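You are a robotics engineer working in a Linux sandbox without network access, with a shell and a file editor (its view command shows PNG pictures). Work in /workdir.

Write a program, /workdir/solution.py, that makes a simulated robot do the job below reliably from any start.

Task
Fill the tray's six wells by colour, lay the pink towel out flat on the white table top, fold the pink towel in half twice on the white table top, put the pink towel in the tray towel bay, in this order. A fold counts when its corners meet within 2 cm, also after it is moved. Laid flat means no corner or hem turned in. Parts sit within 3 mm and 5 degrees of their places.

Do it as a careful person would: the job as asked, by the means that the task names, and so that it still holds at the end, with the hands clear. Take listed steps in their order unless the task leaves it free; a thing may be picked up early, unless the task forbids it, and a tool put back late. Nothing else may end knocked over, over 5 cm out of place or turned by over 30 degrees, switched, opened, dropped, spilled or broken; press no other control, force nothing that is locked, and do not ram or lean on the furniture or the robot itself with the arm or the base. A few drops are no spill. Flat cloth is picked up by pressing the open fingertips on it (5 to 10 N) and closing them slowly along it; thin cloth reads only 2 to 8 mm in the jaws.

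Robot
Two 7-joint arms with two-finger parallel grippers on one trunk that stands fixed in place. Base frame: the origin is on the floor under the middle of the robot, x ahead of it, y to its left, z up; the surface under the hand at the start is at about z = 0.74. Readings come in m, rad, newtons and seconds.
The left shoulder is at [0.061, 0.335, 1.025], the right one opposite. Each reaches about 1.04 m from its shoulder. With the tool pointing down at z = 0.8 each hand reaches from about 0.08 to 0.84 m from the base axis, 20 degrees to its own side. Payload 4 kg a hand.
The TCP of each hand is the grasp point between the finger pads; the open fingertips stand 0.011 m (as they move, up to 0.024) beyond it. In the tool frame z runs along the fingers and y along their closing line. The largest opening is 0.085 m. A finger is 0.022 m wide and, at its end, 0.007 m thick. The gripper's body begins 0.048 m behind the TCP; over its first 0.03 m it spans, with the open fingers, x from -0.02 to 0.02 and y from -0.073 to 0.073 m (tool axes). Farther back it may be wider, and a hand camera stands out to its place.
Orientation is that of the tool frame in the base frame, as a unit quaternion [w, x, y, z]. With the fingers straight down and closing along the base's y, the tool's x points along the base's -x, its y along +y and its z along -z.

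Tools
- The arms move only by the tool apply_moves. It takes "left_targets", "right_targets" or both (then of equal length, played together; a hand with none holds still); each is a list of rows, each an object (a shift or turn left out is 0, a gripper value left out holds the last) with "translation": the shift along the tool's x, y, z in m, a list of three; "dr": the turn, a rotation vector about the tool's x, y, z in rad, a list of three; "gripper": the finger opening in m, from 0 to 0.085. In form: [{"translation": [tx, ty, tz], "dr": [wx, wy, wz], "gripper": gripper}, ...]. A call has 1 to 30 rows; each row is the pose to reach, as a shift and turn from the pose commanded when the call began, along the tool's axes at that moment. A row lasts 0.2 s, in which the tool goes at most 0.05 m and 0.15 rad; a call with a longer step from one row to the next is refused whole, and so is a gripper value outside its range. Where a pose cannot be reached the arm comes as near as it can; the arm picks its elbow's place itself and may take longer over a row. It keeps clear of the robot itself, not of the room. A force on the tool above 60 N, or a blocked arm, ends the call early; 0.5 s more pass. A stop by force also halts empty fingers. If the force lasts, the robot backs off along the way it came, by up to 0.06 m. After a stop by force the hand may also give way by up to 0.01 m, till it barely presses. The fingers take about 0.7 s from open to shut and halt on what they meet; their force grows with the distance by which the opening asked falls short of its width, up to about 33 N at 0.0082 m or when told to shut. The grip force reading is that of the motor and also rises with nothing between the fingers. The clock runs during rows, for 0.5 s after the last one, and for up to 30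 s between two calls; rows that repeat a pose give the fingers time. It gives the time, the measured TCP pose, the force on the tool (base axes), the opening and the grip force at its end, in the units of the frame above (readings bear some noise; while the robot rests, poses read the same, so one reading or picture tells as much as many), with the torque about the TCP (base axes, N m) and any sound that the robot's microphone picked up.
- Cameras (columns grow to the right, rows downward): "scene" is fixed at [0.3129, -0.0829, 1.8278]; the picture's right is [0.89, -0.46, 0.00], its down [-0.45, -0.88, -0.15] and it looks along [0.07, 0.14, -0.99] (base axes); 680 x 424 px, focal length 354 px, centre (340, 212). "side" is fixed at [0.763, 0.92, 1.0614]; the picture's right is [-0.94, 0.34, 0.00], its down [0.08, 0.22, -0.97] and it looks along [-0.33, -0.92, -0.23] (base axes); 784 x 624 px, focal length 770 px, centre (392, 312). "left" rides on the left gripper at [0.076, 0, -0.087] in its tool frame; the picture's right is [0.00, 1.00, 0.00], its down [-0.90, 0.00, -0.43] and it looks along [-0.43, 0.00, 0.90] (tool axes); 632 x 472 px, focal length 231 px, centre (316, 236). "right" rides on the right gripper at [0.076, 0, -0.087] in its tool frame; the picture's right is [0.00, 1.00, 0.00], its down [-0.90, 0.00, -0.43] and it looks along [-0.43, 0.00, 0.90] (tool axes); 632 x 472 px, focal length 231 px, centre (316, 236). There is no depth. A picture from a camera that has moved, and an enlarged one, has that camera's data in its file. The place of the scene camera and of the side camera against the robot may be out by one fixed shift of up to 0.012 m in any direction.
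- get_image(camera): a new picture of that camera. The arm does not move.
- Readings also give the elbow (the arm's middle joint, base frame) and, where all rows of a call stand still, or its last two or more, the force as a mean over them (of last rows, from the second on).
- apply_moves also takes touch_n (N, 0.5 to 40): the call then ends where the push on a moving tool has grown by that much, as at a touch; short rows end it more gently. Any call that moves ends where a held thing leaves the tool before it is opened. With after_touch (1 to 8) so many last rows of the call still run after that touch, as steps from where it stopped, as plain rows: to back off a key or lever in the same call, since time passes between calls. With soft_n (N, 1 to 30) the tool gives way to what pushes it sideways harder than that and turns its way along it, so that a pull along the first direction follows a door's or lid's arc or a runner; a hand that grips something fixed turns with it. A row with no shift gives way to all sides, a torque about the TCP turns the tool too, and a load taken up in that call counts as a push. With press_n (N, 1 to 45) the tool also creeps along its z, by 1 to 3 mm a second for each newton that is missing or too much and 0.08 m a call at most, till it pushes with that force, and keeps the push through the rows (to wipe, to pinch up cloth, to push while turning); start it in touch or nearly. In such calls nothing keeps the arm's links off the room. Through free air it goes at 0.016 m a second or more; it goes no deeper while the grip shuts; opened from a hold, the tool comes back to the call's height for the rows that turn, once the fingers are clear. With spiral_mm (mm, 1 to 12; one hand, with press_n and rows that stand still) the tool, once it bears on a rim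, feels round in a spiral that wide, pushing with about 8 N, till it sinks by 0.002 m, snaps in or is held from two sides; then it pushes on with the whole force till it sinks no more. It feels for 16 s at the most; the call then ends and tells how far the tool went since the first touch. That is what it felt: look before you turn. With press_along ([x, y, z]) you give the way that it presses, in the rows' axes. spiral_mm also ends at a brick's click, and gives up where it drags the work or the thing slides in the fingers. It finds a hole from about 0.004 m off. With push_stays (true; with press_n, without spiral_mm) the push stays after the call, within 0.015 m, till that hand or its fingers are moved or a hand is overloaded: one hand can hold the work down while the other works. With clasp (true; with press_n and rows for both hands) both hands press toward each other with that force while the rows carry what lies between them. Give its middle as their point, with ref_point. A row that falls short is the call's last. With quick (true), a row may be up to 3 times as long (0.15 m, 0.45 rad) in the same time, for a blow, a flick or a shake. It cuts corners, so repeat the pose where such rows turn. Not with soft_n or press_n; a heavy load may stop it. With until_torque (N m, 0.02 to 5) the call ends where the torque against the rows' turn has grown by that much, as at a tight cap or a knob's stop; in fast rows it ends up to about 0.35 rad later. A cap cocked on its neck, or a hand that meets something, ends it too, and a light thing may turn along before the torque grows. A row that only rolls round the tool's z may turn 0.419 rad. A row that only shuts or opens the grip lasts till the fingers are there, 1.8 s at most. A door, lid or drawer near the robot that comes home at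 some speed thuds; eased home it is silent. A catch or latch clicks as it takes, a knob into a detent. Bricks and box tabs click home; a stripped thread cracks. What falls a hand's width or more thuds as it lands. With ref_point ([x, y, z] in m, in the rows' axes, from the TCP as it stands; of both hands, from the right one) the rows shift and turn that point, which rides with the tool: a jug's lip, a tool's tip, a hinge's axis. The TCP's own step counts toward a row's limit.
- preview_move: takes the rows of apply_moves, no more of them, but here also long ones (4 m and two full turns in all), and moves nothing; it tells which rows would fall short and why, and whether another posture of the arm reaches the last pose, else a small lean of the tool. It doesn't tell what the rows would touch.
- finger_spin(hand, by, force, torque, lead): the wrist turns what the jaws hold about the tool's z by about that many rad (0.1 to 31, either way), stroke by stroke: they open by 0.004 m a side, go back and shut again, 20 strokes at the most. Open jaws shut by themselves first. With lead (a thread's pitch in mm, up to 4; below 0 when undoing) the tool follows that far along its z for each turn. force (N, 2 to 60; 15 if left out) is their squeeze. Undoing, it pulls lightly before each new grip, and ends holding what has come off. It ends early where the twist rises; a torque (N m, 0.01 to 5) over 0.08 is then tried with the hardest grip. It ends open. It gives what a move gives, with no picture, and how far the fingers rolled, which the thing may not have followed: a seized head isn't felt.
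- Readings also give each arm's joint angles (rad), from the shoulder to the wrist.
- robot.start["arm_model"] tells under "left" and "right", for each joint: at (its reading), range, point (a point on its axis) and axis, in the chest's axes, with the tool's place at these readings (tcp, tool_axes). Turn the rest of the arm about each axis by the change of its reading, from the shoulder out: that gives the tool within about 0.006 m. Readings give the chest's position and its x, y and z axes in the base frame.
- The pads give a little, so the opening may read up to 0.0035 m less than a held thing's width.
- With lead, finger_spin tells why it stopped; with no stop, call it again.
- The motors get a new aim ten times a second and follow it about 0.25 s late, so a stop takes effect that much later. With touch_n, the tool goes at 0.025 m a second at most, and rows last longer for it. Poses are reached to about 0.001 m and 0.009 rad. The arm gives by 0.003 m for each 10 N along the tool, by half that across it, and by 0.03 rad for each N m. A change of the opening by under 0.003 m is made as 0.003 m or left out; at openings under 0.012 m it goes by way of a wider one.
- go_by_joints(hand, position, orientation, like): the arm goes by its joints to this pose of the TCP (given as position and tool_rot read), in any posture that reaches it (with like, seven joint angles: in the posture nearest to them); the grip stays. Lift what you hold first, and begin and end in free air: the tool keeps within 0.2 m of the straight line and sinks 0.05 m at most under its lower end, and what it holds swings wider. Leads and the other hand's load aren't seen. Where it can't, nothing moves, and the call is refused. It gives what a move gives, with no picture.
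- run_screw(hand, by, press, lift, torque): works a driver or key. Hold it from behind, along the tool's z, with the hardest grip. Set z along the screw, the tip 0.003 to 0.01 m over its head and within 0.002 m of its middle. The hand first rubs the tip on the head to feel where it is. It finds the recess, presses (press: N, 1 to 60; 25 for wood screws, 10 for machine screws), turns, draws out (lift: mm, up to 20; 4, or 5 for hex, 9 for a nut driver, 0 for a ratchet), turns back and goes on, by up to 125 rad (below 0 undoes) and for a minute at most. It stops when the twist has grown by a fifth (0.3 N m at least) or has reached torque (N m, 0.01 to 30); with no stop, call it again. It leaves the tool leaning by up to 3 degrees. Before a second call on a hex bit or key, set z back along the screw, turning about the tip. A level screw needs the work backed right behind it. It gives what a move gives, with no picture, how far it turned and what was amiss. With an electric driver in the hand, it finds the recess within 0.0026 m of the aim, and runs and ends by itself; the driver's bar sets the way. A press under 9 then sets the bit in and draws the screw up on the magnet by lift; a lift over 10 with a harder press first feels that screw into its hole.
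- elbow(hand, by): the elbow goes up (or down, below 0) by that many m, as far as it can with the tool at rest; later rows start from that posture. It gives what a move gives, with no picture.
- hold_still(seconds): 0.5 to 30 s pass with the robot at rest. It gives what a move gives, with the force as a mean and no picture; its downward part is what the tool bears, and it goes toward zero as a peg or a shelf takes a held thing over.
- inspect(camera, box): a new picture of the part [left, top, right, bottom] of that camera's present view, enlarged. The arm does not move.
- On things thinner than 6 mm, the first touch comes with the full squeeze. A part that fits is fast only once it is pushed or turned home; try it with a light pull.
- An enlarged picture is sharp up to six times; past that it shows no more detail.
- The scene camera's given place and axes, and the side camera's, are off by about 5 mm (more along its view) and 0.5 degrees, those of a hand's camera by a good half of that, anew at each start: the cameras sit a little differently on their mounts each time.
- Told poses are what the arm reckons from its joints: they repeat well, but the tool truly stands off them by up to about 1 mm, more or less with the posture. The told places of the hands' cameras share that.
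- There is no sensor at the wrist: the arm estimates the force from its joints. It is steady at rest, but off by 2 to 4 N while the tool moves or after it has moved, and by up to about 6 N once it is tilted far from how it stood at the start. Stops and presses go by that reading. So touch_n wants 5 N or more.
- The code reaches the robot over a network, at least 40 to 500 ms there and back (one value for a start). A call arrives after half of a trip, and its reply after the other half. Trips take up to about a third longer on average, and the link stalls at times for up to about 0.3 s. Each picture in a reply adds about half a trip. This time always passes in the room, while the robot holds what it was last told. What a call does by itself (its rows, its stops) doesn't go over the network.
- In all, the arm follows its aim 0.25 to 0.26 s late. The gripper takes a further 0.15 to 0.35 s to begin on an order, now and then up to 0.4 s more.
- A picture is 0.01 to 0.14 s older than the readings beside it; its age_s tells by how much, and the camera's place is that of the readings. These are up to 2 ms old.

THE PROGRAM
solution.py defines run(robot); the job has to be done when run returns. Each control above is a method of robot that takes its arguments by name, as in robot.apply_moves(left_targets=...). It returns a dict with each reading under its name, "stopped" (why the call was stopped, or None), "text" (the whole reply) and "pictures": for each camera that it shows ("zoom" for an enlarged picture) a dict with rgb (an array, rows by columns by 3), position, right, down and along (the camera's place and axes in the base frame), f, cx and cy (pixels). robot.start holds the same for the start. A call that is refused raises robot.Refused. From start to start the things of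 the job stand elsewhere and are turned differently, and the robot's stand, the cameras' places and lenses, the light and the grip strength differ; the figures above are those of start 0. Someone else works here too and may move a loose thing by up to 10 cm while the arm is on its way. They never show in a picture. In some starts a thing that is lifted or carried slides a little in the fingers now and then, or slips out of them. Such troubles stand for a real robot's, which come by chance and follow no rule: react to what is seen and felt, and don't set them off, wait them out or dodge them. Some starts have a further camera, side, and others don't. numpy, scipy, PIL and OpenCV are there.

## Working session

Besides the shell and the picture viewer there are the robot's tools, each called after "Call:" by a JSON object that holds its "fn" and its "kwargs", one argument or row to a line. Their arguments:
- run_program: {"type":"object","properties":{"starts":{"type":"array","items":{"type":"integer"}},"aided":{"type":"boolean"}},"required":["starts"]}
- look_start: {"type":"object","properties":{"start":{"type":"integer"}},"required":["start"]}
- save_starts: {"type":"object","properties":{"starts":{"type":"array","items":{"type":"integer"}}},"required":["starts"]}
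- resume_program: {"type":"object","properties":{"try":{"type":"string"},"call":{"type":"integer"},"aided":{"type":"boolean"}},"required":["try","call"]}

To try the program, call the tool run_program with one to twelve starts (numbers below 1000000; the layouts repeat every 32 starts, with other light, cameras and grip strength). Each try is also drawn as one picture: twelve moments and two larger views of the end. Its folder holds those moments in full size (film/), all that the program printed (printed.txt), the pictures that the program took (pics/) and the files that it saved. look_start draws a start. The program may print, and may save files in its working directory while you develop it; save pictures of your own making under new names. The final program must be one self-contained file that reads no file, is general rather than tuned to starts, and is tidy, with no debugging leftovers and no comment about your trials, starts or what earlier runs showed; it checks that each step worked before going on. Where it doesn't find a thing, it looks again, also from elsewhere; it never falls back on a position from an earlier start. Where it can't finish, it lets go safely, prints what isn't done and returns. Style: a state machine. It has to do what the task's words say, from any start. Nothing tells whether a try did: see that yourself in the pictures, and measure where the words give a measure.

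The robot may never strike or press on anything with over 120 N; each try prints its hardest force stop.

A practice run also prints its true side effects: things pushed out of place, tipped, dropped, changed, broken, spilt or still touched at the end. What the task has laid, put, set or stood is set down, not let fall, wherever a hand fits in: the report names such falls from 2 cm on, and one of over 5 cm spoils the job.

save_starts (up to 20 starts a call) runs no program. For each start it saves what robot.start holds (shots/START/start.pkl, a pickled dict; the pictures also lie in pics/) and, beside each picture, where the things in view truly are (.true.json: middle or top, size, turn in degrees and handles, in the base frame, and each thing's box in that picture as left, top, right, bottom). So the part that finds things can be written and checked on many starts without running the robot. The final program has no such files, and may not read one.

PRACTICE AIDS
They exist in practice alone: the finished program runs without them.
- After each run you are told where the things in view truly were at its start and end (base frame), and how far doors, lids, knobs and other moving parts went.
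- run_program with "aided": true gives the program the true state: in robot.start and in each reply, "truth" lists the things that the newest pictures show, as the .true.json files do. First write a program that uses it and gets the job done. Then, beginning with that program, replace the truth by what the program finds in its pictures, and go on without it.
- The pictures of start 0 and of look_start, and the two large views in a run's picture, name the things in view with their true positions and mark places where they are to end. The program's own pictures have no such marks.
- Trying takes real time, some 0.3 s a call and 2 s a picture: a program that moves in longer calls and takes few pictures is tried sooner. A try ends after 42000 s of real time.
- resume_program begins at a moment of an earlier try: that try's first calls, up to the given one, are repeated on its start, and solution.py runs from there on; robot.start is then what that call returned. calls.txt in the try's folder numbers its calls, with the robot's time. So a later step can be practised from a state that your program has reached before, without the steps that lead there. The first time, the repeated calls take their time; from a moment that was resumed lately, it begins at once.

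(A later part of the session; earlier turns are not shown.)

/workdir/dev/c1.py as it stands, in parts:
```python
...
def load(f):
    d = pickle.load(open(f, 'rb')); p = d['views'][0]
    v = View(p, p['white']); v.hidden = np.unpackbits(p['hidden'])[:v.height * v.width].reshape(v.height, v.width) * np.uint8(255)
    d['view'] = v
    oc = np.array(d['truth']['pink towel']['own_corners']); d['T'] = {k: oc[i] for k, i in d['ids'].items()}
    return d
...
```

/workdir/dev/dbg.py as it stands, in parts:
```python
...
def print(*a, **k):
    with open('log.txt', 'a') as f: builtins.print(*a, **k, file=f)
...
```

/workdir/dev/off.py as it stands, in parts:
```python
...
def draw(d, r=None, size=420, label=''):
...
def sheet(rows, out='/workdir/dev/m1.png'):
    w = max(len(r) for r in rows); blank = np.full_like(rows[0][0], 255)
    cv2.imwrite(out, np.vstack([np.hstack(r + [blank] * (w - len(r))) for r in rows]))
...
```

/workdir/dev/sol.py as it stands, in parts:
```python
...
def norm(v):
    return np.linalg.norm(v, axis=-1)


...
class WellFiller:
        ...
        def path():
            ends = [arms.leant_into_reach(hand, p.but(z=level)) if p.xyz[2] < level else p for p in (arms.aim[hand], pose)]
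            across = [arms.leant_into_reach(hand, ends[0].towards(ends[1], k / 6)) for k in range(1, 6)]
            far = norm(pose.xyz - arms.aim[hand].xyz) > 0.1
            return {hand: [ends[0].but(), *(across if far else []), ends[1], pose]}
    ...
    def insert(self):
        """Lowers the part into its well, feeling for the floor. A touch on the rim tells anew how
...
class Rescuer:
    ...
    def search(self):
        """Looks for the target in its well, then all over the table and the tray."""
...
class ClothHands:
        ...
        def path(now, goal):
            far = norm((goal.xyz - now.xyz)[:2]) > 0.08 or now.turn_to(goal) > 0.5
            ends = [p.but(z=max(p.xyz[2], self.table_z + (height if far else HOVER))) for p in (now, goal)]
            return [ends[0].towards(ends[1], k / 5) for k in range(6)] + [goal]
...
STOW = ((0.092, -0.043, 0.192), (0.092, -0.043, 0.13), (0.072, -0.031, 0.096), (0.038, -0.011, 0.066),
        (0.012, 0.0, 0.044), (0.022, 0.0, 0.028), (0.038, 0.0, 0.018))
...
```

```bash
cd /workdir; cd runs; cat > ../dev/f7.py <<'EOF'
import glob,re,sys,numpy as np
def pts(l):
    t=l.split('|')[0].split()[3:]; return {t[i]:np.array(t[i+1:i+4],float) for i in range(0,16,4)}
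def g2(p): c=np.array(list(p.values())); return np.linalg.norm((c[:,None]-c)[...,:2],axis=-1).max()
def br(p): return np.linalg.norm(p['Br']-p['Tr'])
def read(pat):
    rows=[]
    for f in sorted(glob.glob(pat+'/log.txt')):
        cur=None
        for l in open(f):
            if 'VARIANT' in l: cur=dict(dir=f[:-8],n=f.split('start')[1][:-8],v=l.split('VARIANT')[1].split(),k={}); rows.append(cur)
            elif 'trials over' in l: cur=dict(dir=f[:-8],n=f.split('start')[1][:-8],v=['R','0.055','0.072','14'],k={}); rows.append(cur)
            elif cur is None: continue
            elif 'TELL' in l: cur[l.split()[1]]=pts(l); cur['w'+l.split()[1]]=min(map(float,re.findall(r' w([\d.]+)',l)))
            elif 'KEEP' in l: cur['k'].setdefault(l.split()[2],int(l.split()[1]))
            elif 'tips' in l: cur['tips']=float(l.split()[-1])
            elif 'ACCEPTED' in l: cur['acc']=1
            elif re.match('[a-z ]+: ',l): cur['err']=l[:60].strip()
            elif '== look' in l or '== check second' in l: cur=None
    return [r for r in rows if 'pinched3' in r]
if __name__=='__main__':
  for r in sorted(read(sys.argv[1]),key=lambda r:(r['v'][0]=='R',float(r['v'][3]),r['v'][2],r['v'][1])):
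    s='%s c%s F%.0f W%.0f m%.0f w%.1f'%(r['n'],r['v'][0],float(r['v'][3]),float(r['v'][2])*1e3,(float(r['v'][1])-float(r['v'][2])/2)*1e3,r['wpinched3'])
    s+=' Br'+''.join(' %.0f'%br(r[k]) for k in('before','pinched3','lift0','lift1','lift2','carried','held3','undone','stowed') if k in r)
    s+=' gap'+''.join(' %.0f'%g2(r[k]) for k in('before','undone','stowed') if k in r)
    print(s,'ACC' if 'acc' in r else '',r.get('err',''))
EOF
python3 ../dev/f7.py '076_*'
```

```text
49 c0 F9 W60 m14 w12.9 Br 13 16 61 81 116 43 gap 15 42  
40 c4 F9 W60 m26 w15.3 Br 9 9 11 10 11 17 gap 19 27  
42 c0 F9 W66 m14 w17.6 Br 10 6 17 18 18 58 gap 14 60  
51 c1 F9 W66 m14 w19.2 Br 14 14 17 16 16 6 gap 14 18  
45 c0 F9 W66 m19 w18.0 Br 11 12 12 12 10 12 gap 12 18  
47 c0 F9 W66 m19 w20.1 Br 12 8 14 14 13 23 gap 15 32  
40 c3 F9 W66 m26 w18.0 Br 8 9 11 10 10 9 gap 14 19  
51 c0 F9 W72 m26 w19.2 Br 11 10 5 5 5 57 gap 19 77  
50 c1 F9 W80 m14 w19.2 Br 9 8 7 7 7 7 gap 14 13  
50 c2 F9 W80 m14 w18.8 Br 7 6 6 6 7 18 gap 13 43  
33 c0 F14 W60 m14 w13.2 Br 13 11 59 76 112 28 gap 16 27  
40 c0 F14 W60 m19 w13.9 Br 11 11 19 17 17 9 gap 12 14  
39 c1 F14 W60 m26 w22.5 Br 9 9 7 9 8 41 gap 21 52  
39 c0 F14 W66 m14 w18.7 Br 12 11 14 14 14 9 gap 15 21  
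45 c0 F14 W66 m19 w16.8 Br 13 11 21 18 18 gap 20  stow: a move was stopped: stopped in row 2 (left hand): the
37 c0 F14 W80 m14 w21.6 Br 11 8 6 7 6 8 gap 16 21  
51 c0 F14 W80 m19 w24.0 Br 13 13 18 16 15 14 gap 14 14  
47 c0 F20 W60 m26 w17.0 Br 9 9 15 15 13 37 gap 15 56  
40 c1 F20 W66 m19 w17.3 Br 9 10 13 14 13 8 gap 14 17  
37 c1 F20 W66 m26 w20.8 Br 8 9 8 9 10 27 gap 21 48  
45 c1 F20 W66 m26 w20.8 Br 12 12 9 6 6 32 gap 18 79  
40 c2 F20 W72 m14 w20.4 Br 8 7 13 14 14 8 gap 17 14  
33 c0 F20 W72 m19 w18.5 Br 13 10 14 14 14 28 gap 13 32  
50 c0 F20 W72 m19 w18.8 Br 10 10 11 9 10 9 gap 14 14  
51 c2 F20 W80 m19 w63.1 Br 6 6 10 13 13 8 gap 18 24  
```

```bash
cd /workdir/runs; cat > ../dev/f8.py <<'EOF'
import sys,pickle; sys.path.insert(0,'/workdir/dev')
from f7 import *
for r in sorted(read('076_*'),key=lambda r:(float(r['v'][1])-float(r['v'][2])/2)):
    if 'lift2' not in r['k']: continue
    d=pickle.load(open(r['dir']+'/k%02d_lift2.pkl'%r['k']['lift2'],'rb'))
    w=d['width']; tips=(d['xyz']+d['rot'][:,2]*(np.sqrt(.057**2-(w/2-.006)**2)-.0327))*1000-[0,0,740]
    L,F=d['folder']['to_left'],d['folder']['to_far']; p=r['lift2']
    s='%s c%s F%.0f W%.0f m%.0f w%.1f %s'%(r['n'],r['v'][0],float(r['v'][3]),float(r['v'][2])*1e3,(float(r['v'][1])-float(r['v'][2])/2)*1e3,r['wpinched3'],d['hand'][0])
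    print(s.ljust(30),' '.join('%s(%3.0f %3.0f %3.0f)'%(c,(p[c]-tips)[:2]@L,(p[c]-tips)[:2]@F,(p[c]-tips)[2]) for c in ('Br','Tr','Tl','Bl')),'->','%.0f'%g2(r['undone']) if 'undone' in r else '')
EOF
python3 ../dev/f8.py
for d in 076_*; do echo -n "${d:9}: "; python3 - $d/log.txt <<'EOF'
import sys,re
short={'look at towel':'','spread by one':'1','spread by two':'2','put down':'p','take out':'T','first fold':' F','check first fold':'','compare corners':'','match corners':'m','second fold':' S','stroke':'s','check second fold':'c','stow':' STOW','check bay':' bay','find room':'','search':'?'}
out=''
for l in open(sys.argv[1]):
    m=re.match(r'\[ *([\d.]+)\] == (.*) \w+$',l)
    if m and m[2] in short:
        out+=short[m[2]]
        if m[2] in('find room','first fold','stow'): out+='(%.0f)'%float(m[1])
    elif re.match('[a-z ]+: ',l) and not l.startswith('spread'): out+=' <'+l.split(': ',1)[1].strip()[:34]+'> '
    elif 'ACCEPTED' in l: out+=' OK '
print(out)
EOF
done
```

```text
33 c0 F14 W60 m14 w13.2 l      Br(-80  76 -115) Tr(-14  47 -29) Tl(-17  51 -24) Bl(-26  43   6) -> 27
37 c0 F14 W80 m14 w21.6 l      Br(-14  46 -31) Tr(-19  44 -28) Tl(-26  52 -19) Bl(-28  51   5) -> 21
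39 c0 F14 W66 m14 w18.7 r      Br(-18  48 -32) Tr(-26  44 -21) Tl(-28  51 -13) Bl(-28  46  10) -> 21
42 c0 F9 W66 m14 w17.6 l       Br( -2  51 -36) Tr(-11  55 -21) Tl(-27  51  -6) Bl(-24  44   9) -> 60
49 c0 F9 W60 m14 w12.9 r       Br(-83  74 -117) Tr( -8  45 -34) Tl(-23  51 -23) Bl(-22  46  -2) -> 42
50 c1 F9 W80 m14 w19.2 r       Br(-15  48 -26) Tr(-21  46 -23) Tl(-31  49 -18) Bl(-30  47   2) -> 13
50 c2 F9 W80 m14 w18.8 r       Br(-14  42 -16) Tr(-19  41 -11) Tl(-28  47  -9) Bl(-28  47  14) -> 43
51 c1 F9 W66 m14 w19.2 r       Br(-19  45 -43) Tr(-25  36 -31) Tl(-23  50 -23) Bl(-25  48  -7) -> 18
40 c2 F20 W72 m14 w20.4 r      Br(  2  47 -27) Tr( -9  53 -20) Tl(-24  59 -12) Bl(-34  44  -3) -> 14
40 c1 F20 W66 m19 w17.3 l      Br(-15  46 -35) Tr(-26  44 -29) Tl(-33  55 -17) Bl(-44  42  -4) -> 17
45 c0 F14 W66 m19 w16.8 l      Br( -3  55 -33) Tr(-18  48 -28) Tl(-28  49 -19) Bl(-23  52   0) -> 
45 c0 F9 W66 m19 w18.0 l       Br(-15  52 -35) Tr(-21  47 -29) Tl(-30  50 -22) Bl(-27  44  -5) -> 18
47 c0 F9 W66 m19 w20.1 r       Br(-14  49 -32) Tr(-26  43 -33) Tl(-35  55 -13) Bl(-35  43   4) -> 32
51 c0 F14 W80 m19 w24.0 l      Br(-12  53 -28) Tr(-24  44 -28) Tl(-29  52 -19) Bl(-27  47  -2) -> 14
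51 c2 F20 W80 m19 w63.1 r      Br(-25  40 -44) Tr(-33  37 -34) Tl(-34  52 -24) Bl(-46  52 -15) -> 24
33 c0 F20 W72 m19 w18.5 l      Br(-16  53 -27) Tr(-28  47 -23) Tl(-28  50 -16) Bl(-28  44  -1) -> 32
40 c0 F14 W60 m19 w13.9 l      Br(-14  46 -36) Tr(-28  43 -27) Tl(-32  53 -16) Bl(-36  34   2) -> 14
50 c0 F20 W72 m19 w18.8 r      Br(-14  51 -29) Tr(-23  47 -28) Tl(-29  53 -18) Bl(-29  46   2) -> 14
37 c1 F20 W66 m26 w20.8 l      Br(-13  46 -30) Tr(-22  47 -26) Tl(-32  56 -16) Bl(-36  52  10) -> 48
40 c3 F9 W66 m26 w18.0 r       Br(-12  51 -42) Tr(-22  49 -41) Tl(-24  63 -26) Bl(-43  44 -11) -> 19
45 c1 F20 W66 m26 w20.8 l      Br(-15  47 -50) Tr(-20  50 -47) Tl(-32  56 -40) Bl(-37  51 -16) -> 79
39 c1 F14 W60 m26 w22.5 r      Br(-25  43 -50) Tr(-29  47 -44) Tl(-32  54 -38) Bl(-36  55 -12) -> 52
40 c4 F9 W60 m26 w15.3 r       Br(-17  44 -48) Tr(-24  47 -40) Tl(-20  62 -27) Bl(-39  46  -9) -> 27
47 c0 F20 W60 m26 w17.0 r      Br( -6  61 -34) Tr(-19  58 -32) Tl(-30  55 -26) Bl(-28  48  -4) -> 56
51 c0 F9 W72 m26 w19.2 l       Br(-21  44 -47) Tr(-26  43 -45) Tl(-31  54 -33) Bl(-35  51  -7) -> 77
33:  <a move was stopped: stopped in row> ??? <a move was stopped: stopped in row> ???(496)1p1122p22 F(748)m Ssc STOW(891)22 F(1005)m Ssc STOW(1128)21
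35:  <the black part is no longer where > ? <a move was stopped: stopped in row> ?? <a move was stopped: stopped in row> ???(587)11122p2222 F(961)m Sm <a corner of the towel is not where> p1p <a move was stopped: out of reach> 11
37: (251)112p1122 F(597)m <a corner of the towel is not where> p2 F(763)m Ssc STOW(934)2111
39:  <a move was stopped: stopped in row> ???(330)11122p22 F(563)mmmm <the first fold's corners do not me> 2 F(751)mm Ssc STOW(890)2p1111111
40: (185)11121111111122p22 F(803)mmm <a corner of the towel is not where> p2p2 F(1004)m Ssc STOW(1131)
42: (200)122 F(331)mmmm <the first fold's corners do not me> 21122p122 F(827)mm <a corner of the towel is not where> p2 F(968)m Ssc STOW(1108)21
43: (226)112p2p122p111112112122222p222
45:  <a move was stopped: stopped in row> ?(265)1p1p122 F(478)mmm Ssc STOW(696) <a move was stopped: stopped in row> p111111222 F(1107)mm Ssc STOW(1271)
47: (193)112 F(310)m Ssc STOW(458)21111p1111222 F(954)m Ssc STOW(1082)212p
49:  <a move was stopped: stopped in row> ?(269)12p1111122p22 F(713)m Sm <a corner of the towel is not where> p22 F(942)m Ssc STOW(1082)211
50:  <a move was stopped: stopped in row> ? <a move was stopped: stopped in row> ? <the fingers do not get down round > ??(465)11122 F(683)mm Ssc STOW(882)2p11p112
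51:  <the green part is no longer where > ?(259)12p1111122 F(617)m <a corner of the towel is not where> p2 F(756)m Ssc STOW(896)212 F(1069)m Ssc STOW(1203)
```

```bash
cd /workdir/runs; for s in 33 35 39 45 49 50 51; do echo "=== $s"; awk '/find room/{exit} {print}' 076_start$s/log.txt | grep -B3 "^[a-z ]*: \|unwind" | grep -v "SOUND\|^--\|prepare\|^[a-z ]*: a move was" | cut -c1-118 | sed 's/stopped in //; s/; the commanded.*//' | tail -n +3 | awk '/==/{st=$0} /STOP|^[a-z ]*: |unwind/{print st " || " prev " || " $0} {prev=$0}' | cut -c1-220; done
```

```text
=== 33
[  71.0] == carry red || [  71.0] == carry red ||    STOP 43 row 12 (left hand): the held thing left the tool
[  76.2] == search red || [  97.4] likely [0.3607 0.2816 0.752 ] 0.3372 || [ 101.2] unwind left [0.234, -0.175, -0.141, 2.466, 0.126, 0.677, -0.466]
[ 315.4] == carry purple || [ 315.4] == carry purple ||    STOP 219 row 14 (left hand): the held thing left the tool
[ 320.8] == search purple || [ 341.4] likely [0.3913 0.3801 0.78  ] 0.4216 || [ 346.0] unwind left [0.733, -0.218, 0.927, 2.429, 0.171, 0.66, 0.077]
=== 35
[  17.3] == locate tray None || [  17.3] == locate tray None || [  28.4] unwind left [-0.173, 0.073, -0.19, 2.323, 0.017, 0.73, 0.012]
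[  51.0] == grasp black || [  51.0] == grasp black || grasp: the black part is no longer where it was
[  57.1] == search black || [  57.1] == search black || [  74.8] unwind left [-0.272, 0.04, -0.457, 2.128, 0.023, 0.955, 1.161]
[  57.1] == search black || [  74.8] unwind left [-0.272, 0.04, -0.457, 2.128, 0.023, 0.955, 1.161] || [  82.5] unwind left [-0.202, 0.096, -0.262, 2.065, 0.035, 0.96, -0.021]
[  57.1] == search black || [  89.1] likely [ 0.4452 -0.0997  0.78  ] 0.4924 || [  89.1] unwind left [-0.194, 0.031, -0.086, 2.133, -0.003, 0.956, -1.131]
[ 120.3] == carry black || [ 120.3] == carry black ||    STOP 66 row 4 (left hand): the held thing left the tool
[ 124.7] == search black || [ 124.7] == search black || [ 142.8] unwind left [-0.422, 0.056, -0.592, 2.119, 0.031, 0.953, 1.154]
[ 124.7] == search black || [ 154.6] likely [ 0.4242 -0.1074  0.765 ] 0.5123 || [ 154.6] unwind left [-0.271, 0.037, -0.148, 2.128, 0.002, 0.955, -1.14]
[ 250.1] == carry black || [ 250.1] == carry black ||    STOP 142 row 4 (left hand): the held thing left the tool
=== 39
[ 144.5] == carry purple || [ 144.5] == carry purple ||    STOP 107 row 14 (left hand): the held thing left the tool
[ 150.1] == search purple || [ 150.1] == search purple || [ 150.1] unwind left [0.173, -0.014, 0.033, 2.096, 0.089, 0.731, -0.236]
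[ 150.1] == search purple || [ 173.9] likely [0.4664 0.2148 0.752 ] 0.4302 || [ 178.4] unwind left [0.141, 0.042, -0.478, 2.468, 0.696, 0.384, -1.232]
=== 45
[ 129.4] == carry orange || [ 129.4] == carry orange ||    STOP 75 row 4 (left hand): the held thing left the tool
=== 49
[  16.1] == locate tray None || [  16.1] == locate tray None || [  26.8] unwind left [-0.251, 0.075, -0.112, 2.318, 0.016, 0.733, 0.009]
[ 130.3] == carry orange || [ 130.3] == carry orange ||    STOP 77 row 5 (left hand): the held thing left the tool
[ 134.5] == search orange || [ 134.5] == search orange || [ 150.7] unwind left [-0.415, 0.065, -0.412, 2.103, 0.028, 0.962, 1.152]
[ 134.5] == search orange || [ 162.1] likely [0.4698 0.2568 0.78  ] 0.6064 || [ 162.1] unwind left [-0.328, 0.051, -0.049, 2.11, 0.009, 0.96, -1.157]
[ 134.5] == search orange || [ 162.1] unwind left [-0.328, 0.051, -0.049, 2.11, 0.009, 0.96, -1.157] || [ 169.8] unwind left [-0.051, 0.007, -0.44, 2.452, 0.4, 0.375, -0.737]
[ 250.1] == check wells purple || [ 250.1] == check wells purple || [ 256.5] unwind left [-0.405, 0.063, -0.4, 2.107, 0.03, 0.956, 1.154]
=== 50
[ 157.1] == carry green || [ 157.1] == carry green ||    STOP 91 row 5 (left hand): the held thing left the tool
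[ 236.2] == carry purple || [ 236.2] == carry purple ||    STOP 146 row 9 (left hand): the held thing left the tool
[ 279.6] == pick up purple || [ 279.6] pick 2.6896 [0.6315 0.3568 0.7669] -3.5332 [ 0.681  -0.2812] slant 45.8366 || pick up: the fingers do not get down round the purple part
=== 51
[ 147.4] == grasp green || [ 147.4] == grasp green || grasp: the green part is no longer where it was
[ 153.0] == search green || [ 176.4] likely [0.5349 0.3445 0.78  ] 0.581 || [ 180.6] unwind left [-0.113, 0.098, -0.047, 2.395, -0.098, 0.253, 0.162]
```

```bash
cd /workdir/runs; grep -c "^carry: a move" 069_*/log.txt 075_*/log.txt 076_*/log.txt | awk -F'[_:]' '{a[$1]+=$3; n[$1]++} END{for(k in a) print k, a[k], "of", n[k]}'; for s in 33 35 45 49 50; do grep -B5 "^carry: a move" 076_start$s/log.txt | grep "grip \|STOP\|sight" | cut -c1-100; done; for s in 35 51; do grep -B6 -A22 "^grasp:" 076_start$s/log.txt | grep "sight\|astray\|grasp:" | cut -c1-120; done; diff <(sed -n '/def carry/,/def sight_well/p' ../dev/src_ctx9/40_wells.py) <(sed -n '/def carry/,/def sight_well/p' ../dev/src/40_wells.py)
```

```text
069 0 of 12
075 3 of 12
076 9 of 12
[  66.3] sight red [0.6083 0.0063 0.74  ] 0.8636 err [1.3 0.3 0. ]
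[  71.0] grip -0.0004 18.4
   STOP 43 stopped in row 12 (left hand): the held thing left the tool; the commanded pose is now th
[ 309.8] sight purple [0.5523 0.1977 0.74  ] 0.7875 err [0.3 0.7 0.5]
[ 315.4] grip -0.0004 18.7
   STOP 219 stopped in row 14 (left hand): the held thing left the tool; the commanded pose is now t
[ 114.6] sight black [ 0.446  -0.0981  0.74  ] 0.6636 err [0.  1.9 0. ]
[ 120.3] grip -0.0002 16.1
   STOP 66 stopped in row 4 (left hand): the held thing left the tool; the commanded pose is now the
[ 244.3] sight black [ 0.5403 -0.0293  0.74  ] 0.6182 err [0.3 1.7 0. ]
[ 250.1] grip -0.0002 16.8
   STOP 142 stopped in row 4 (left hand): the held thing left the tool; the commanded pose is now th
[ 123.8] sight orange [0.6102 0.3481 0.74  ] 0.9273 err [-1.8 -0.9  0. ]
[ 129.4] grip 0.0 17.8
   STOP 75 stopped in row 4 (left hand): the held thing left the tool; the commanded pose is now the
[ 125.0] sight orange [0.4845 0.2779 0.74  ] 0.9091 err [ 1.5 -0.1  0. ]
[ 130.3] grip 0.0 17.9
   STOP 77 stopped in row 5 (left hand): the held thing left the tool; the commanded pose is now the
[ 151.3] sight green [0.5691 0.3205 0.74  ] 0.9455 err [-0.9  1.5  0. ]
[ 157.1] grip -0.0004 17.0
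   STOP 91 stopped in row 5 (left hand): the held thing left the tool; the commanded pose is now the
[ 229.7] sight purple [0.8093 0.3907 0.74  ] 0.7167 err [-0.7  0.7  0.5]
[ 236.2] grip -0.0004 17.2
   STOP 146 stopped in row 9 (left hand): the held thing left the tool; the commanded pose is now th
[  51.0] sight black [ 0.4996 -0.0481  0.74  ] 0.7273 err [0.6 1.9 0. ]
grasp: the black part is no longer where it was
[ 105.2] astray [ 0.4475 -0.0979  0.7402] 1.1652 err [1.  1.9 0.2]
[ 111.6] sight black [ 0.4459 -0.0984  0.74  ] 0.7818 err [-0.1  1.6  0. ]
[ 114.6] sight black [ 0.446  -0.0981  0.74  ] 0.6636 err [0.  1.9 0. ]
[ 147.4] sight green [0.5688 0.4024 0.74  ] 0.9364 err [-0.2 -0.6  0. ]
grasp: the green part is no longer where it was
[ 191.6] astray [0.5377 0.3455 0.7414] 0.3411 err [-0.2 -0.5  1.4]
[ 196.0] sight green [0.5373 0.3455 0.74  ] 0.9909 err [-0.7 -0.5  0. ]
[ 198.4] sight green [0.5369 0.3456 0.74  ] 0.9818 err [-1.1 -0.4  0. ]
[ 219.0] sight purple [0.7677 0.412  0.74  ] 0.7164 err [-1.3  1.   0.5]
```

```bash
cd /workdir/dev; sed -n 30,60p off.py; sed -n '1,/^def layer_corners/p' src/50_relief.py
```

```text
def sheet(rows, out='/workdir/dev/m1.png'):
    w = max(len(r) for r in rows); blank = np.full_like(rows[0][0], 255)
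    cv2.imwrite(out, np.vstack([np.hstack(r + [blank] * (w - len(r))) for r in rows]))
if __name__ == '__main__':
    size = int(sys.argv[1]); both = sys.argv[2] == 'b'; rows = []
    for run in sys.argv[3:]:
        ims = [draw(load(f), size=size, label=run.split('start')[-1] + '/' + f.split('/')[-1][1:3]) for f in sorted(glob.glob(run + '/k*_relief.pkl'))[:9]]
        if ims:
            rows.append([i[0] for i in ims])
            if both: rows.append([i[1] for i in ims])
    sheet(rows)


# ------------------------------------------------------------------ seeing the towel

TOWEL_SIDE = 0.31
LAYER = 0.006           # the towel's thickness
CELL = 0.001
LEVELS = np.arange(0.0, 0.052, 0.002)
HEM_INSET = 0.008       # from a hem to the middle of the jaws
CORNER_INSET = 0.014    # from the other hem of a corner to the middle of the fingers


@dataclass(frozen=True)
class Spot:
    """A place to pinch; the jaws close along inward, which points into the cloth."""
    xy: np.ndarray
    inward: np.ndarray
    at_corner: bool = False
    height: float = LAYER


@dataclass(frozen=True)
class Corner:
    """A corner and its two hems; the second is a quarter turn anticlockwise from the first."""
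    xy: np.ndarray
    hems: np.ndarray

    def spot(self, hem):
        along, inward = self.hems[hem], self.hems[1 - hem]
        return Spot(self.xy + CORNER_INSET * along + HEM_INSET * inward, inward, True)


def blurred(image, sigma):
    return cv2.GaussianBlur(np.asarray(image, np.float32), (0, 0), sigma)


def weave(view):
    """The fine pattern of the cloth in a view, with shading taken out and edges toned down."""
    cloth = cv2.erode(view.mask("pink"), np.ones((3, 3)))
    grey = np.log(view.rgb.sum(-1) + 6)
    detail = (grey - blurred(grey * cloth, 2.5) / (blurred(cloth, 2.5) + 1e-6)) * cloth
    usual = np.median(np.abs(detail[cloth > 0])) if cloth.any() else 1.0
    return np.tanh(detail / (3 * usual + 1e-6)).astype(np.float32)


def fit_line(points):
    """A point on the line through the points, its direction from first to last, and their distances from it."""
    middle = points.mean(0)
    direction = np.linalg.svd(points - middle, full_matrices=False)[2][0]
    direction = direction * np.sign(direction @ (points[-1] - points[0]))
    return middle, direction, np.abs((points - middle) @ left_of(direction))


def crossing(a, along_a, b, along_b):
    return a + along_a * ((b - a) @ left_of(along_b)) / (along_a @ left_of(along_b))


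class Relief:
    """The towel from above: the table that it covers and the height of its upper face. The
    height is the one at which the weave looks the same in views from different places."""

    def __init__(self, views, low, high, table_z):
        self.low, self.views, self.table_z = np.asarray(low), views, table_z
        places = grid(low, high, CELL)
        covered = (plan_map(views, "pink", places, table_z + LAYER / 2) > 0.8).astype(np.uint8)
        covered = largest_patch(cv2.morphologyEx(covered, cv2.MORPH_CLOSE, np.ones((3, 3))))
        if covered.sum() * CELL ** 2 < 0.005:
            raise Setback("the towel is not in sight")
        border = max(cv2.findContours(covered.astype(np.uint8), cv2.RETR_EXTERNAL, cv2.CHAIN_APPROX_NONE)[0], key=len)
        self.covered = cv2.drawContours(np.zeros(covered.shape, np.uint8), [border], 0, 1, -1) > 0
        self.middle = places[self.covered].mean(0)
        self.area = self.covered.sum() * CELL ** 2
        self.height, self.likeness = self._heights(places)
        self.outline = self._smoothed(self.low + CELL * border[:, 0, ::-1])
        self.inward = left_of(unit(np.roll(self.outline, -4, 0) - np.roll(self.outline, 4, 0)))
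        self.is_hem = np.all([self.is_single(self.outline + d * self.inward) for d in (0.006, 0.012, 0.018)], 0)
        self.corners = self._corners()

    def _heights(self, places):
        weaves = [weave(view) for view in self.views]
        likeness = []
        for level in LEVELS:
            points = at_height(places, self.table_z + level)
            seen = [view.sample(pattern, view.project(points)) for view, pattern in zip(self.views, weaves)]
            power = sum(s * s for s in seen)
            agreed = (sum(seen) ** 2 - power) / (len(seen) - 1)
            likeness.append(blurred(agreed, 4) / (blurred(power, 4) + 0.03))
        likeness = np.array(likeness)
        best = np.clip(likeness.argmax(0), 1, len(LEVELS) - 2)
        under, top, over = (np.take_along_axis(likeness, best[None] + k, 0)[0] for k in (-1, 0, 1))
        between = np.clip(0.5 * (over - under) / np.maximum(2 * top - over - under, 1e-6), -1, 1)
        height = LEVELS[best] + between * (LEVELS[1] - LEVELS[0])
        return cv2.medianBlur(height.astype(np.float32), 5), top

    @staticmethod
    def _smoothed(border):
        """The border anticlockwise, with a point every 2 mm."""
        border = sum(np.roll(border, k, 0) for k in range(-2, 3)) / 5
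        if (left_of(border) * np.roll(border, -1, 0)).sum() < 0:
            border = border[::-1]
        following = np.roll(border, -1, 0)
        edge, share = resample(border, round(norm(following - border).sum() / 0.002))
        return border[edge] + share[:, None] * (following - border)[edge]

    def value(self, image, xy):
        cells = np.clip(np.round((np.asarray(xy) - self.low) / CELL).astype(int), 0, np.array(image.shape) - 1)
        return image[cells[..., 0], cells[..., 1]]

    def is_single(self, xy):
        """Whether one layer lies flat on the table there."""
        return self.value(self.covered, xy) & (self.value(self.height, xy) < 1.7 * LAYER)

    def _corners(self):
        """The right angles of the outline that are one layer thick."""
        outline, corners = self.outline, []
        before, after = unit(outline - np.roll(outline, 10, 0)), unit(np.roll(outline, -10, 0) - outline)
        bend = np.arctan2((left_of(before) * after).sum(1), (before * after).sum(1))
        sharpest = np.all([bend >= np.roll(bend, k) for k in range(-8, 9)], 0)
        for i in np.flatnonzero(sharpest & (bend > 1.0)):
            (a, along_a, off_a), (b, along_b, off_b) = (
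                fit_line(outline[(i + way * np.arange(2, 15)) % len(outline)]) for way in (1, -1))
            if abs(along_a @ along_b) < 0.25 and max(off_a.max(), off_b.max()) < 0.002:
                first = unit(along_a - left_of(along_b))
                corner = Corner(crossing(a, along_a, b, along_b), np.array([first, left_of(first)]))
                if self.is_single(corner.xy + grid((0.005, 0.005), (0.026, 0.026), 0.004) @ corner.hems).mean() > 0.75:
                    corners.append(corner)
        return corners

    def hem_spots(self):
        """Places on hems that lie flat, each with the way along the hem that it can be paired:
        1 anticlockwise, -1 clockwise, 0 either."""
        spots = [(corner.spot(hem), 1 - 2 * hem) for corner in self.corners for hem in (0, 1)]
        flat = np.all([np.roll(self.is_hem, k) for k in range(-6, 7)], 0)
        straight = (np.roll(self.inward, 5, 0) * np.roll(self.inward, -5, 0)).sum(1) > 0.97
        spots += [(Spot(self.outline[i] + HEM_INSET * self.inward[i], self.inward[i]), 0)
                  for i in np.flatnonzero(flat & straight)[::4]]
        return [(spot, way) for spot, way in spots if self.value(self.height, spot.xy + 0.022 * spot.inward) < 2.3 * LAYER]

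    def hem_pairs(self):
        """Pairs of places that seem to be on one hem, the most promising first."""
        pairs = []
        for (a, way_a), (b, way_b) in itertools.permutations(self.hem_spots(), 2):
            span = norm(b.xy - a.xy)
            if way_a >= 0 >= way_b and 0.10 < span < 0.33:
                inward = left_of(b.xy - a.xy) / span
                skew = math.acos(np.clip(min(a.inward @ inward, b.inward @ inward), -1, 1))
                if skew < 0.35 + 0.2 * (a.at_corner + b.at_corner):
                    pairs.append((span + 0.09 * (a.at_corner + b.at_corner) - 0.15 * skew, a, b))
        return [(a, b) for _, a, b in sorted(pairs, key=lambda pair: -pair[0])]

    def oblong(self):
        """The outline's four corners, anticlockwise from the far right one, and how far the
        outline bulges out of them and sinks in between them."""
        degrees = cv2.minAreaRect((self.outline * 1000).astype(np.float32))[2]
        turn = nearest_turn(math.radians(degrees), 0.0, math.pi / 2)
        corners = self.outline[(self.outline @ heading(turn + np.radians([-45, 45, 135, 225])).T).argmax(0)]
        inside = ((self.outline[:, None] - corners) * left_of(unit(np.roll(corners, -1, 0) - corners))).sum(-1).min(1)
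        return corners, -inside.min(), inside.max()

    def share_above(self, height):
        inner = cv2.erode(self.covered.astype(np.uint8), np.ones((9, 9))) > 0
        return (self.height[inner] > height).mean()

    def lies_flat(self):
        """Whether the towel is one square layer with no corner or hem turned in."""
        corners, bulge, dent = self.oblong()
        sides = norm(np.roll(corners, -1, 0) - corners)
        at = norm(self.outline - corners[:, None]).argmin(1)
        before, after = (unit(self.outline[(at + k) % len(self.outline)] - corners) for k in (-10, 10))
        note('flat?', sides * 1000, bulge * 1000, dent * 1000, (before * after).sum(1), self.share_above(2 * LAYER), self.is_hem.mean())
        return (np.abs(sides - TOWEL_SIDE).max() < 0.02 and bulge < 0.011 and dent < 0.012
                and (before * after).sum(1).min() > -0.42 and self.share_above(2 * LAYER) < 0.03)


def layer_corners(view, guess, outward, z, reach):
```

```bash
cd /workdir/dev; python3 off.py 200 n ../runs/076_start43; grep "== spread\|^spread\|pinched\|KEEP" ../runs/076_start43/log.txt | sed 's/\[ *[0-9.]*\] //; s/ *KEEP \([0-9]*\) relief call [0-9]*/\n\1:/; s/== spread by//; s/purple//; s/ {.left.: np.*//; s/ {.right.: np.*//; s/pinched//; s/spread by [a-z]*: //; s/a move was stopped: stopped in//; s/: the held.*/ SLIP/; s/[{}'"'"']//g' | tr '\n' ' ' | sed 's/  \([0-9]*:\)/\n\1/g' | cut -c1-130
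```

```text
   KEEP 1 wells call 141 0.36
2: 0.36  one   left: 0.004
3: 0.38  one   left: 0.004
4: 0.45  two   left: 0.0, right: 0.0048  row 3 (left hand) SLIP
5: 0.49  two   left: 0.0, right: 0.0044  left: 0.0 the left hand has no hold on the towel
6: 0.55  one   right: 0.0044
7: 0.51  two   left: 0.0035, right: 0.0035
8: 0.8  two   left: 0.0, right: 0.0033  left: 0.0 the left hand has no hold on the towel
9: 0.85  one   right: 0.0029
10: 0.46  one   right: 0.0044
11: 0.5  one   right: 0.004
12: 0.63  one   left: 0.0029
13: 0.43  one   right: 0.0035
14: 0.48  two   left: 0.0029, right: 0.0  right: 0.0048
15: 0.38  one   left: 0.0035
16: 0.48  one   right: 0.004
17: 0.59  two   left: 0.0033, right: 0.0029
18: 0.76  one   right: 0.0033
19: 0.55  two   left: 0.004, right: 0.0035
20: 0.79  two   left: 0.002, right: 0.0029
21: 0.85  two   left: 0.004, right: 0.004
22: 0.94  two   left: 0.0035, right: 0.004
23: 0.98  two   left: 0.0, right: 0.002  row 3 (left hand) SLIP
24: 0.99  two   left: 0.0029, right: 0.002
25: 0.97  two   left: 0.0029, right: 0.0029
26: 0.99  two   left: 0.0029, right: 0.0029 
```

View /workdir/dev/m1.png

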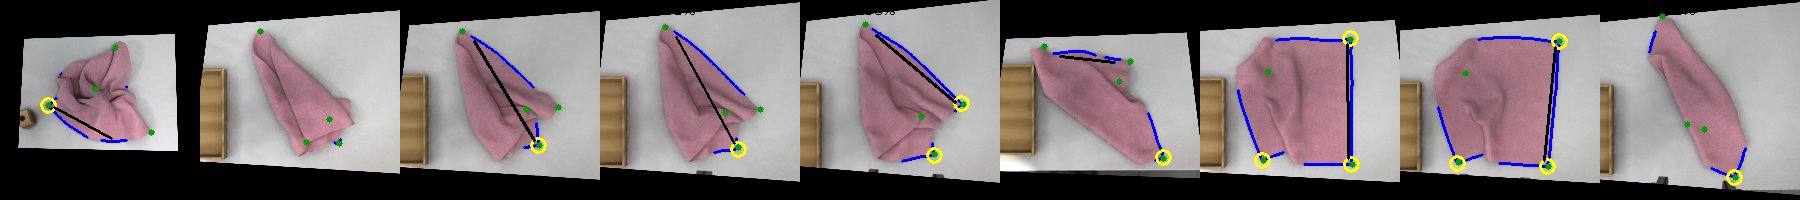

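```bash
cd /workdir/runs; grep -A3 "KEEP 2[2-7] " 076_start43/log.txt | grep "flat?\|KEEP" | cut -c1-170; cat > ../dev/f9.py <<'EOF'
import glob,re,sys,numpy as np,collections
rows=[]
for f in sorted(sum((glob.glob(p+'/log.txt') for p in sys.argv[1:]),[])):
    L=open(f).read().split('\n')
    for i,l in enumerate(L):
        if '] two {' in l:
            P={h:(np.array(eval(a)),float(y),np.array(eval(b))) for h,a,y,b in re.findall(r"'(\w+)': \(array\((\[.*?\])\), (?:np.float64\()?([-\d.]+)\)?, array\((\[.*?\])\)",l)}
            nx=[x for x in L[i+1:i+8]]
            p=[x for x in nx if 'pinched' in x]
            if not p: continue
            w=eval(re.search(r'pinched (\{.*?\})',p[0])[1]); idle=eval(re.findall(r'(\{.*?\})',p[0])[1])
            for h in w:
                if h in P:
                    xyz,yaw,lean=P[h]; c=np.array([-np.sin(yaw),np.cos(yaw)])
                    o='right' if h=='left' else 'left'
                    rows.append(dict(h=h,w=w[h],pitch=abs(lean@c),roll=abs(lean@[np.cos(yaw),np.sin(yaw)]),di=idle[h]-np.mean(list(idle.values())),idle=idle[h],whole='True' in l[-6:],run=f[:11],x=xyz[0],y=xyz[1]))
def tab(name,key):
    g=collections.defaultdict(list)
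    for r in rows: g[key(r)].append(r['w']<0.0015)
    print(name,'  '.join('%s: %d/%d'%(k,sum(v),len(v)) for k,v in sorted(g.items())))
tab('hand',lambda r:r['h']); tab('pitch',lambda r:round(r['pitch'],2)); tab('roll',lambda r:round(r['roll'],2)); tab('di',lambda r:round(r['di'])); tab('idle',lambda r:round(r['idle'])); tab('whole',lambda r:r['whole']); tab('run',lambda r:r['run'][:3]); tab('hx',lambda r:(r['h'][0],round(r['x'],1)))
EOF
python3 ../dev/f9.py '069_*' '075_*' '076_*' | sed 's/np.float64//g'
```

```text
   KEEP 22 relief call 600 0.94
[1032.2] flat? [261.794  300.512  298.0787 309.204 ] 31.0298 2.0707 [-0.1147 -0.5398 -0.256  -0.2491] 0.0444 0.7357
   KEEP 23 relief call 623 0.98
[1072.0] flat? [314.1651 299.7622 299.9142 305.6061] 11.9573 3.4062 [-0.0971 -0.1886 -0.2205 -0.174 ] 0.0071 0.8929
   KEEP 24 relief call 644 0.99
[1106.8] flat? [308.199  299.1842 305.3157 307.2896] 13.1564 2.6112 [ 0.0314 -0.2137 -0.2936 -0.2154] 0.0081 0.9058
   KEEP 25 relief call 666 0.97
[1145.5] flat? [308.1835 299.4905 306.4524 313.8242] 13.4154 5.1469 [ 0.0989 -0.1632 -0.2404 -0.1993] 0.0064 0.8887
   KEEP 26 relief call 687 0.99
[1181.7] flat? [308.9067 298.4363 306.523  311.9922] 14.1785 2.1702 [ 0.061  -0.2144 -0.2249 -0.1737] 0.0054 0.9126
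hand left: 41/239  right: 13/239
pitch 0.0: 15/407  0.12: 39/60  0.24: 0/11
roll 0.0: 18/224  0.17: 8/130  0.35: 23/87  0.5: 5/37
di -2: 1/12  -1: 9/116  0: 25/224  1: 17/114  2: 2/12
idle -1: 7/108  0: 20/169  1: 17/116  2: 7/68  3: 3/17
whole False: 38/296  True: 16/182
run 069: 17/158  075: 20/152  076: 17/168
hx ('l', (0.3)): 0/38  ('l', (0.4)): 1/56  ('l', (0.5)): 1/18  ('l', (0.6)): 37/115  ('l', (0.7)): 2/12  ('r', (0.3)): 0/58  ('r', (0.4)): 1/61  ('r', (0.5)): 4/30  ('r', (0.6)): 5/78  ('r', (0.7)): 3/12
```

```bash
cd /workdir/dev; cat > t25.py <<'EOF'
from off import *
size=int(sys.argv[1]); ims=[]
for a in sys.argv[2:]:
    run,ks=a.split(':')
    for k in ks.split(','):
        f=glob.glob('../runs/%s/k%02d_relief.pkl'%(run,int(k)))
        if f: ims.append(draw(load(f[0]),size=size,label=run.split('start')[1]+'/'+k)[0])
n=max(1,1500//size); sheet([ims[i:i+n] for i in range(0,len(ims),n)])
EOF
python3 t25.py 250 076_start43:11,12,13,14,15,16,17,18,19,20,21,22,23,24,25,26,27; cd ../runs; sed -i 's/pitch=abs(lean@c)/pitch=(lean@c)*np.sign(c@(np.mean([P[k][0][:2] for k in P],0)*0+MID-xyz[:2]))/; s/^        if .\] two {. in l:/        if " relief [" in l: MID=np.array(re.search(r"relief \\[(.*?)\\]",l)[1].split(),float)\n&/' ../dev/f9.py; python3 ../dev/f9.py '069_*' '075_*' '076_*' | sed 's/np.float64//g' | grep pitch
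```

```text
pitch -0.12: 39/51  -0.0: 15/407  0.12: 0/9  0.24: 0/11
```

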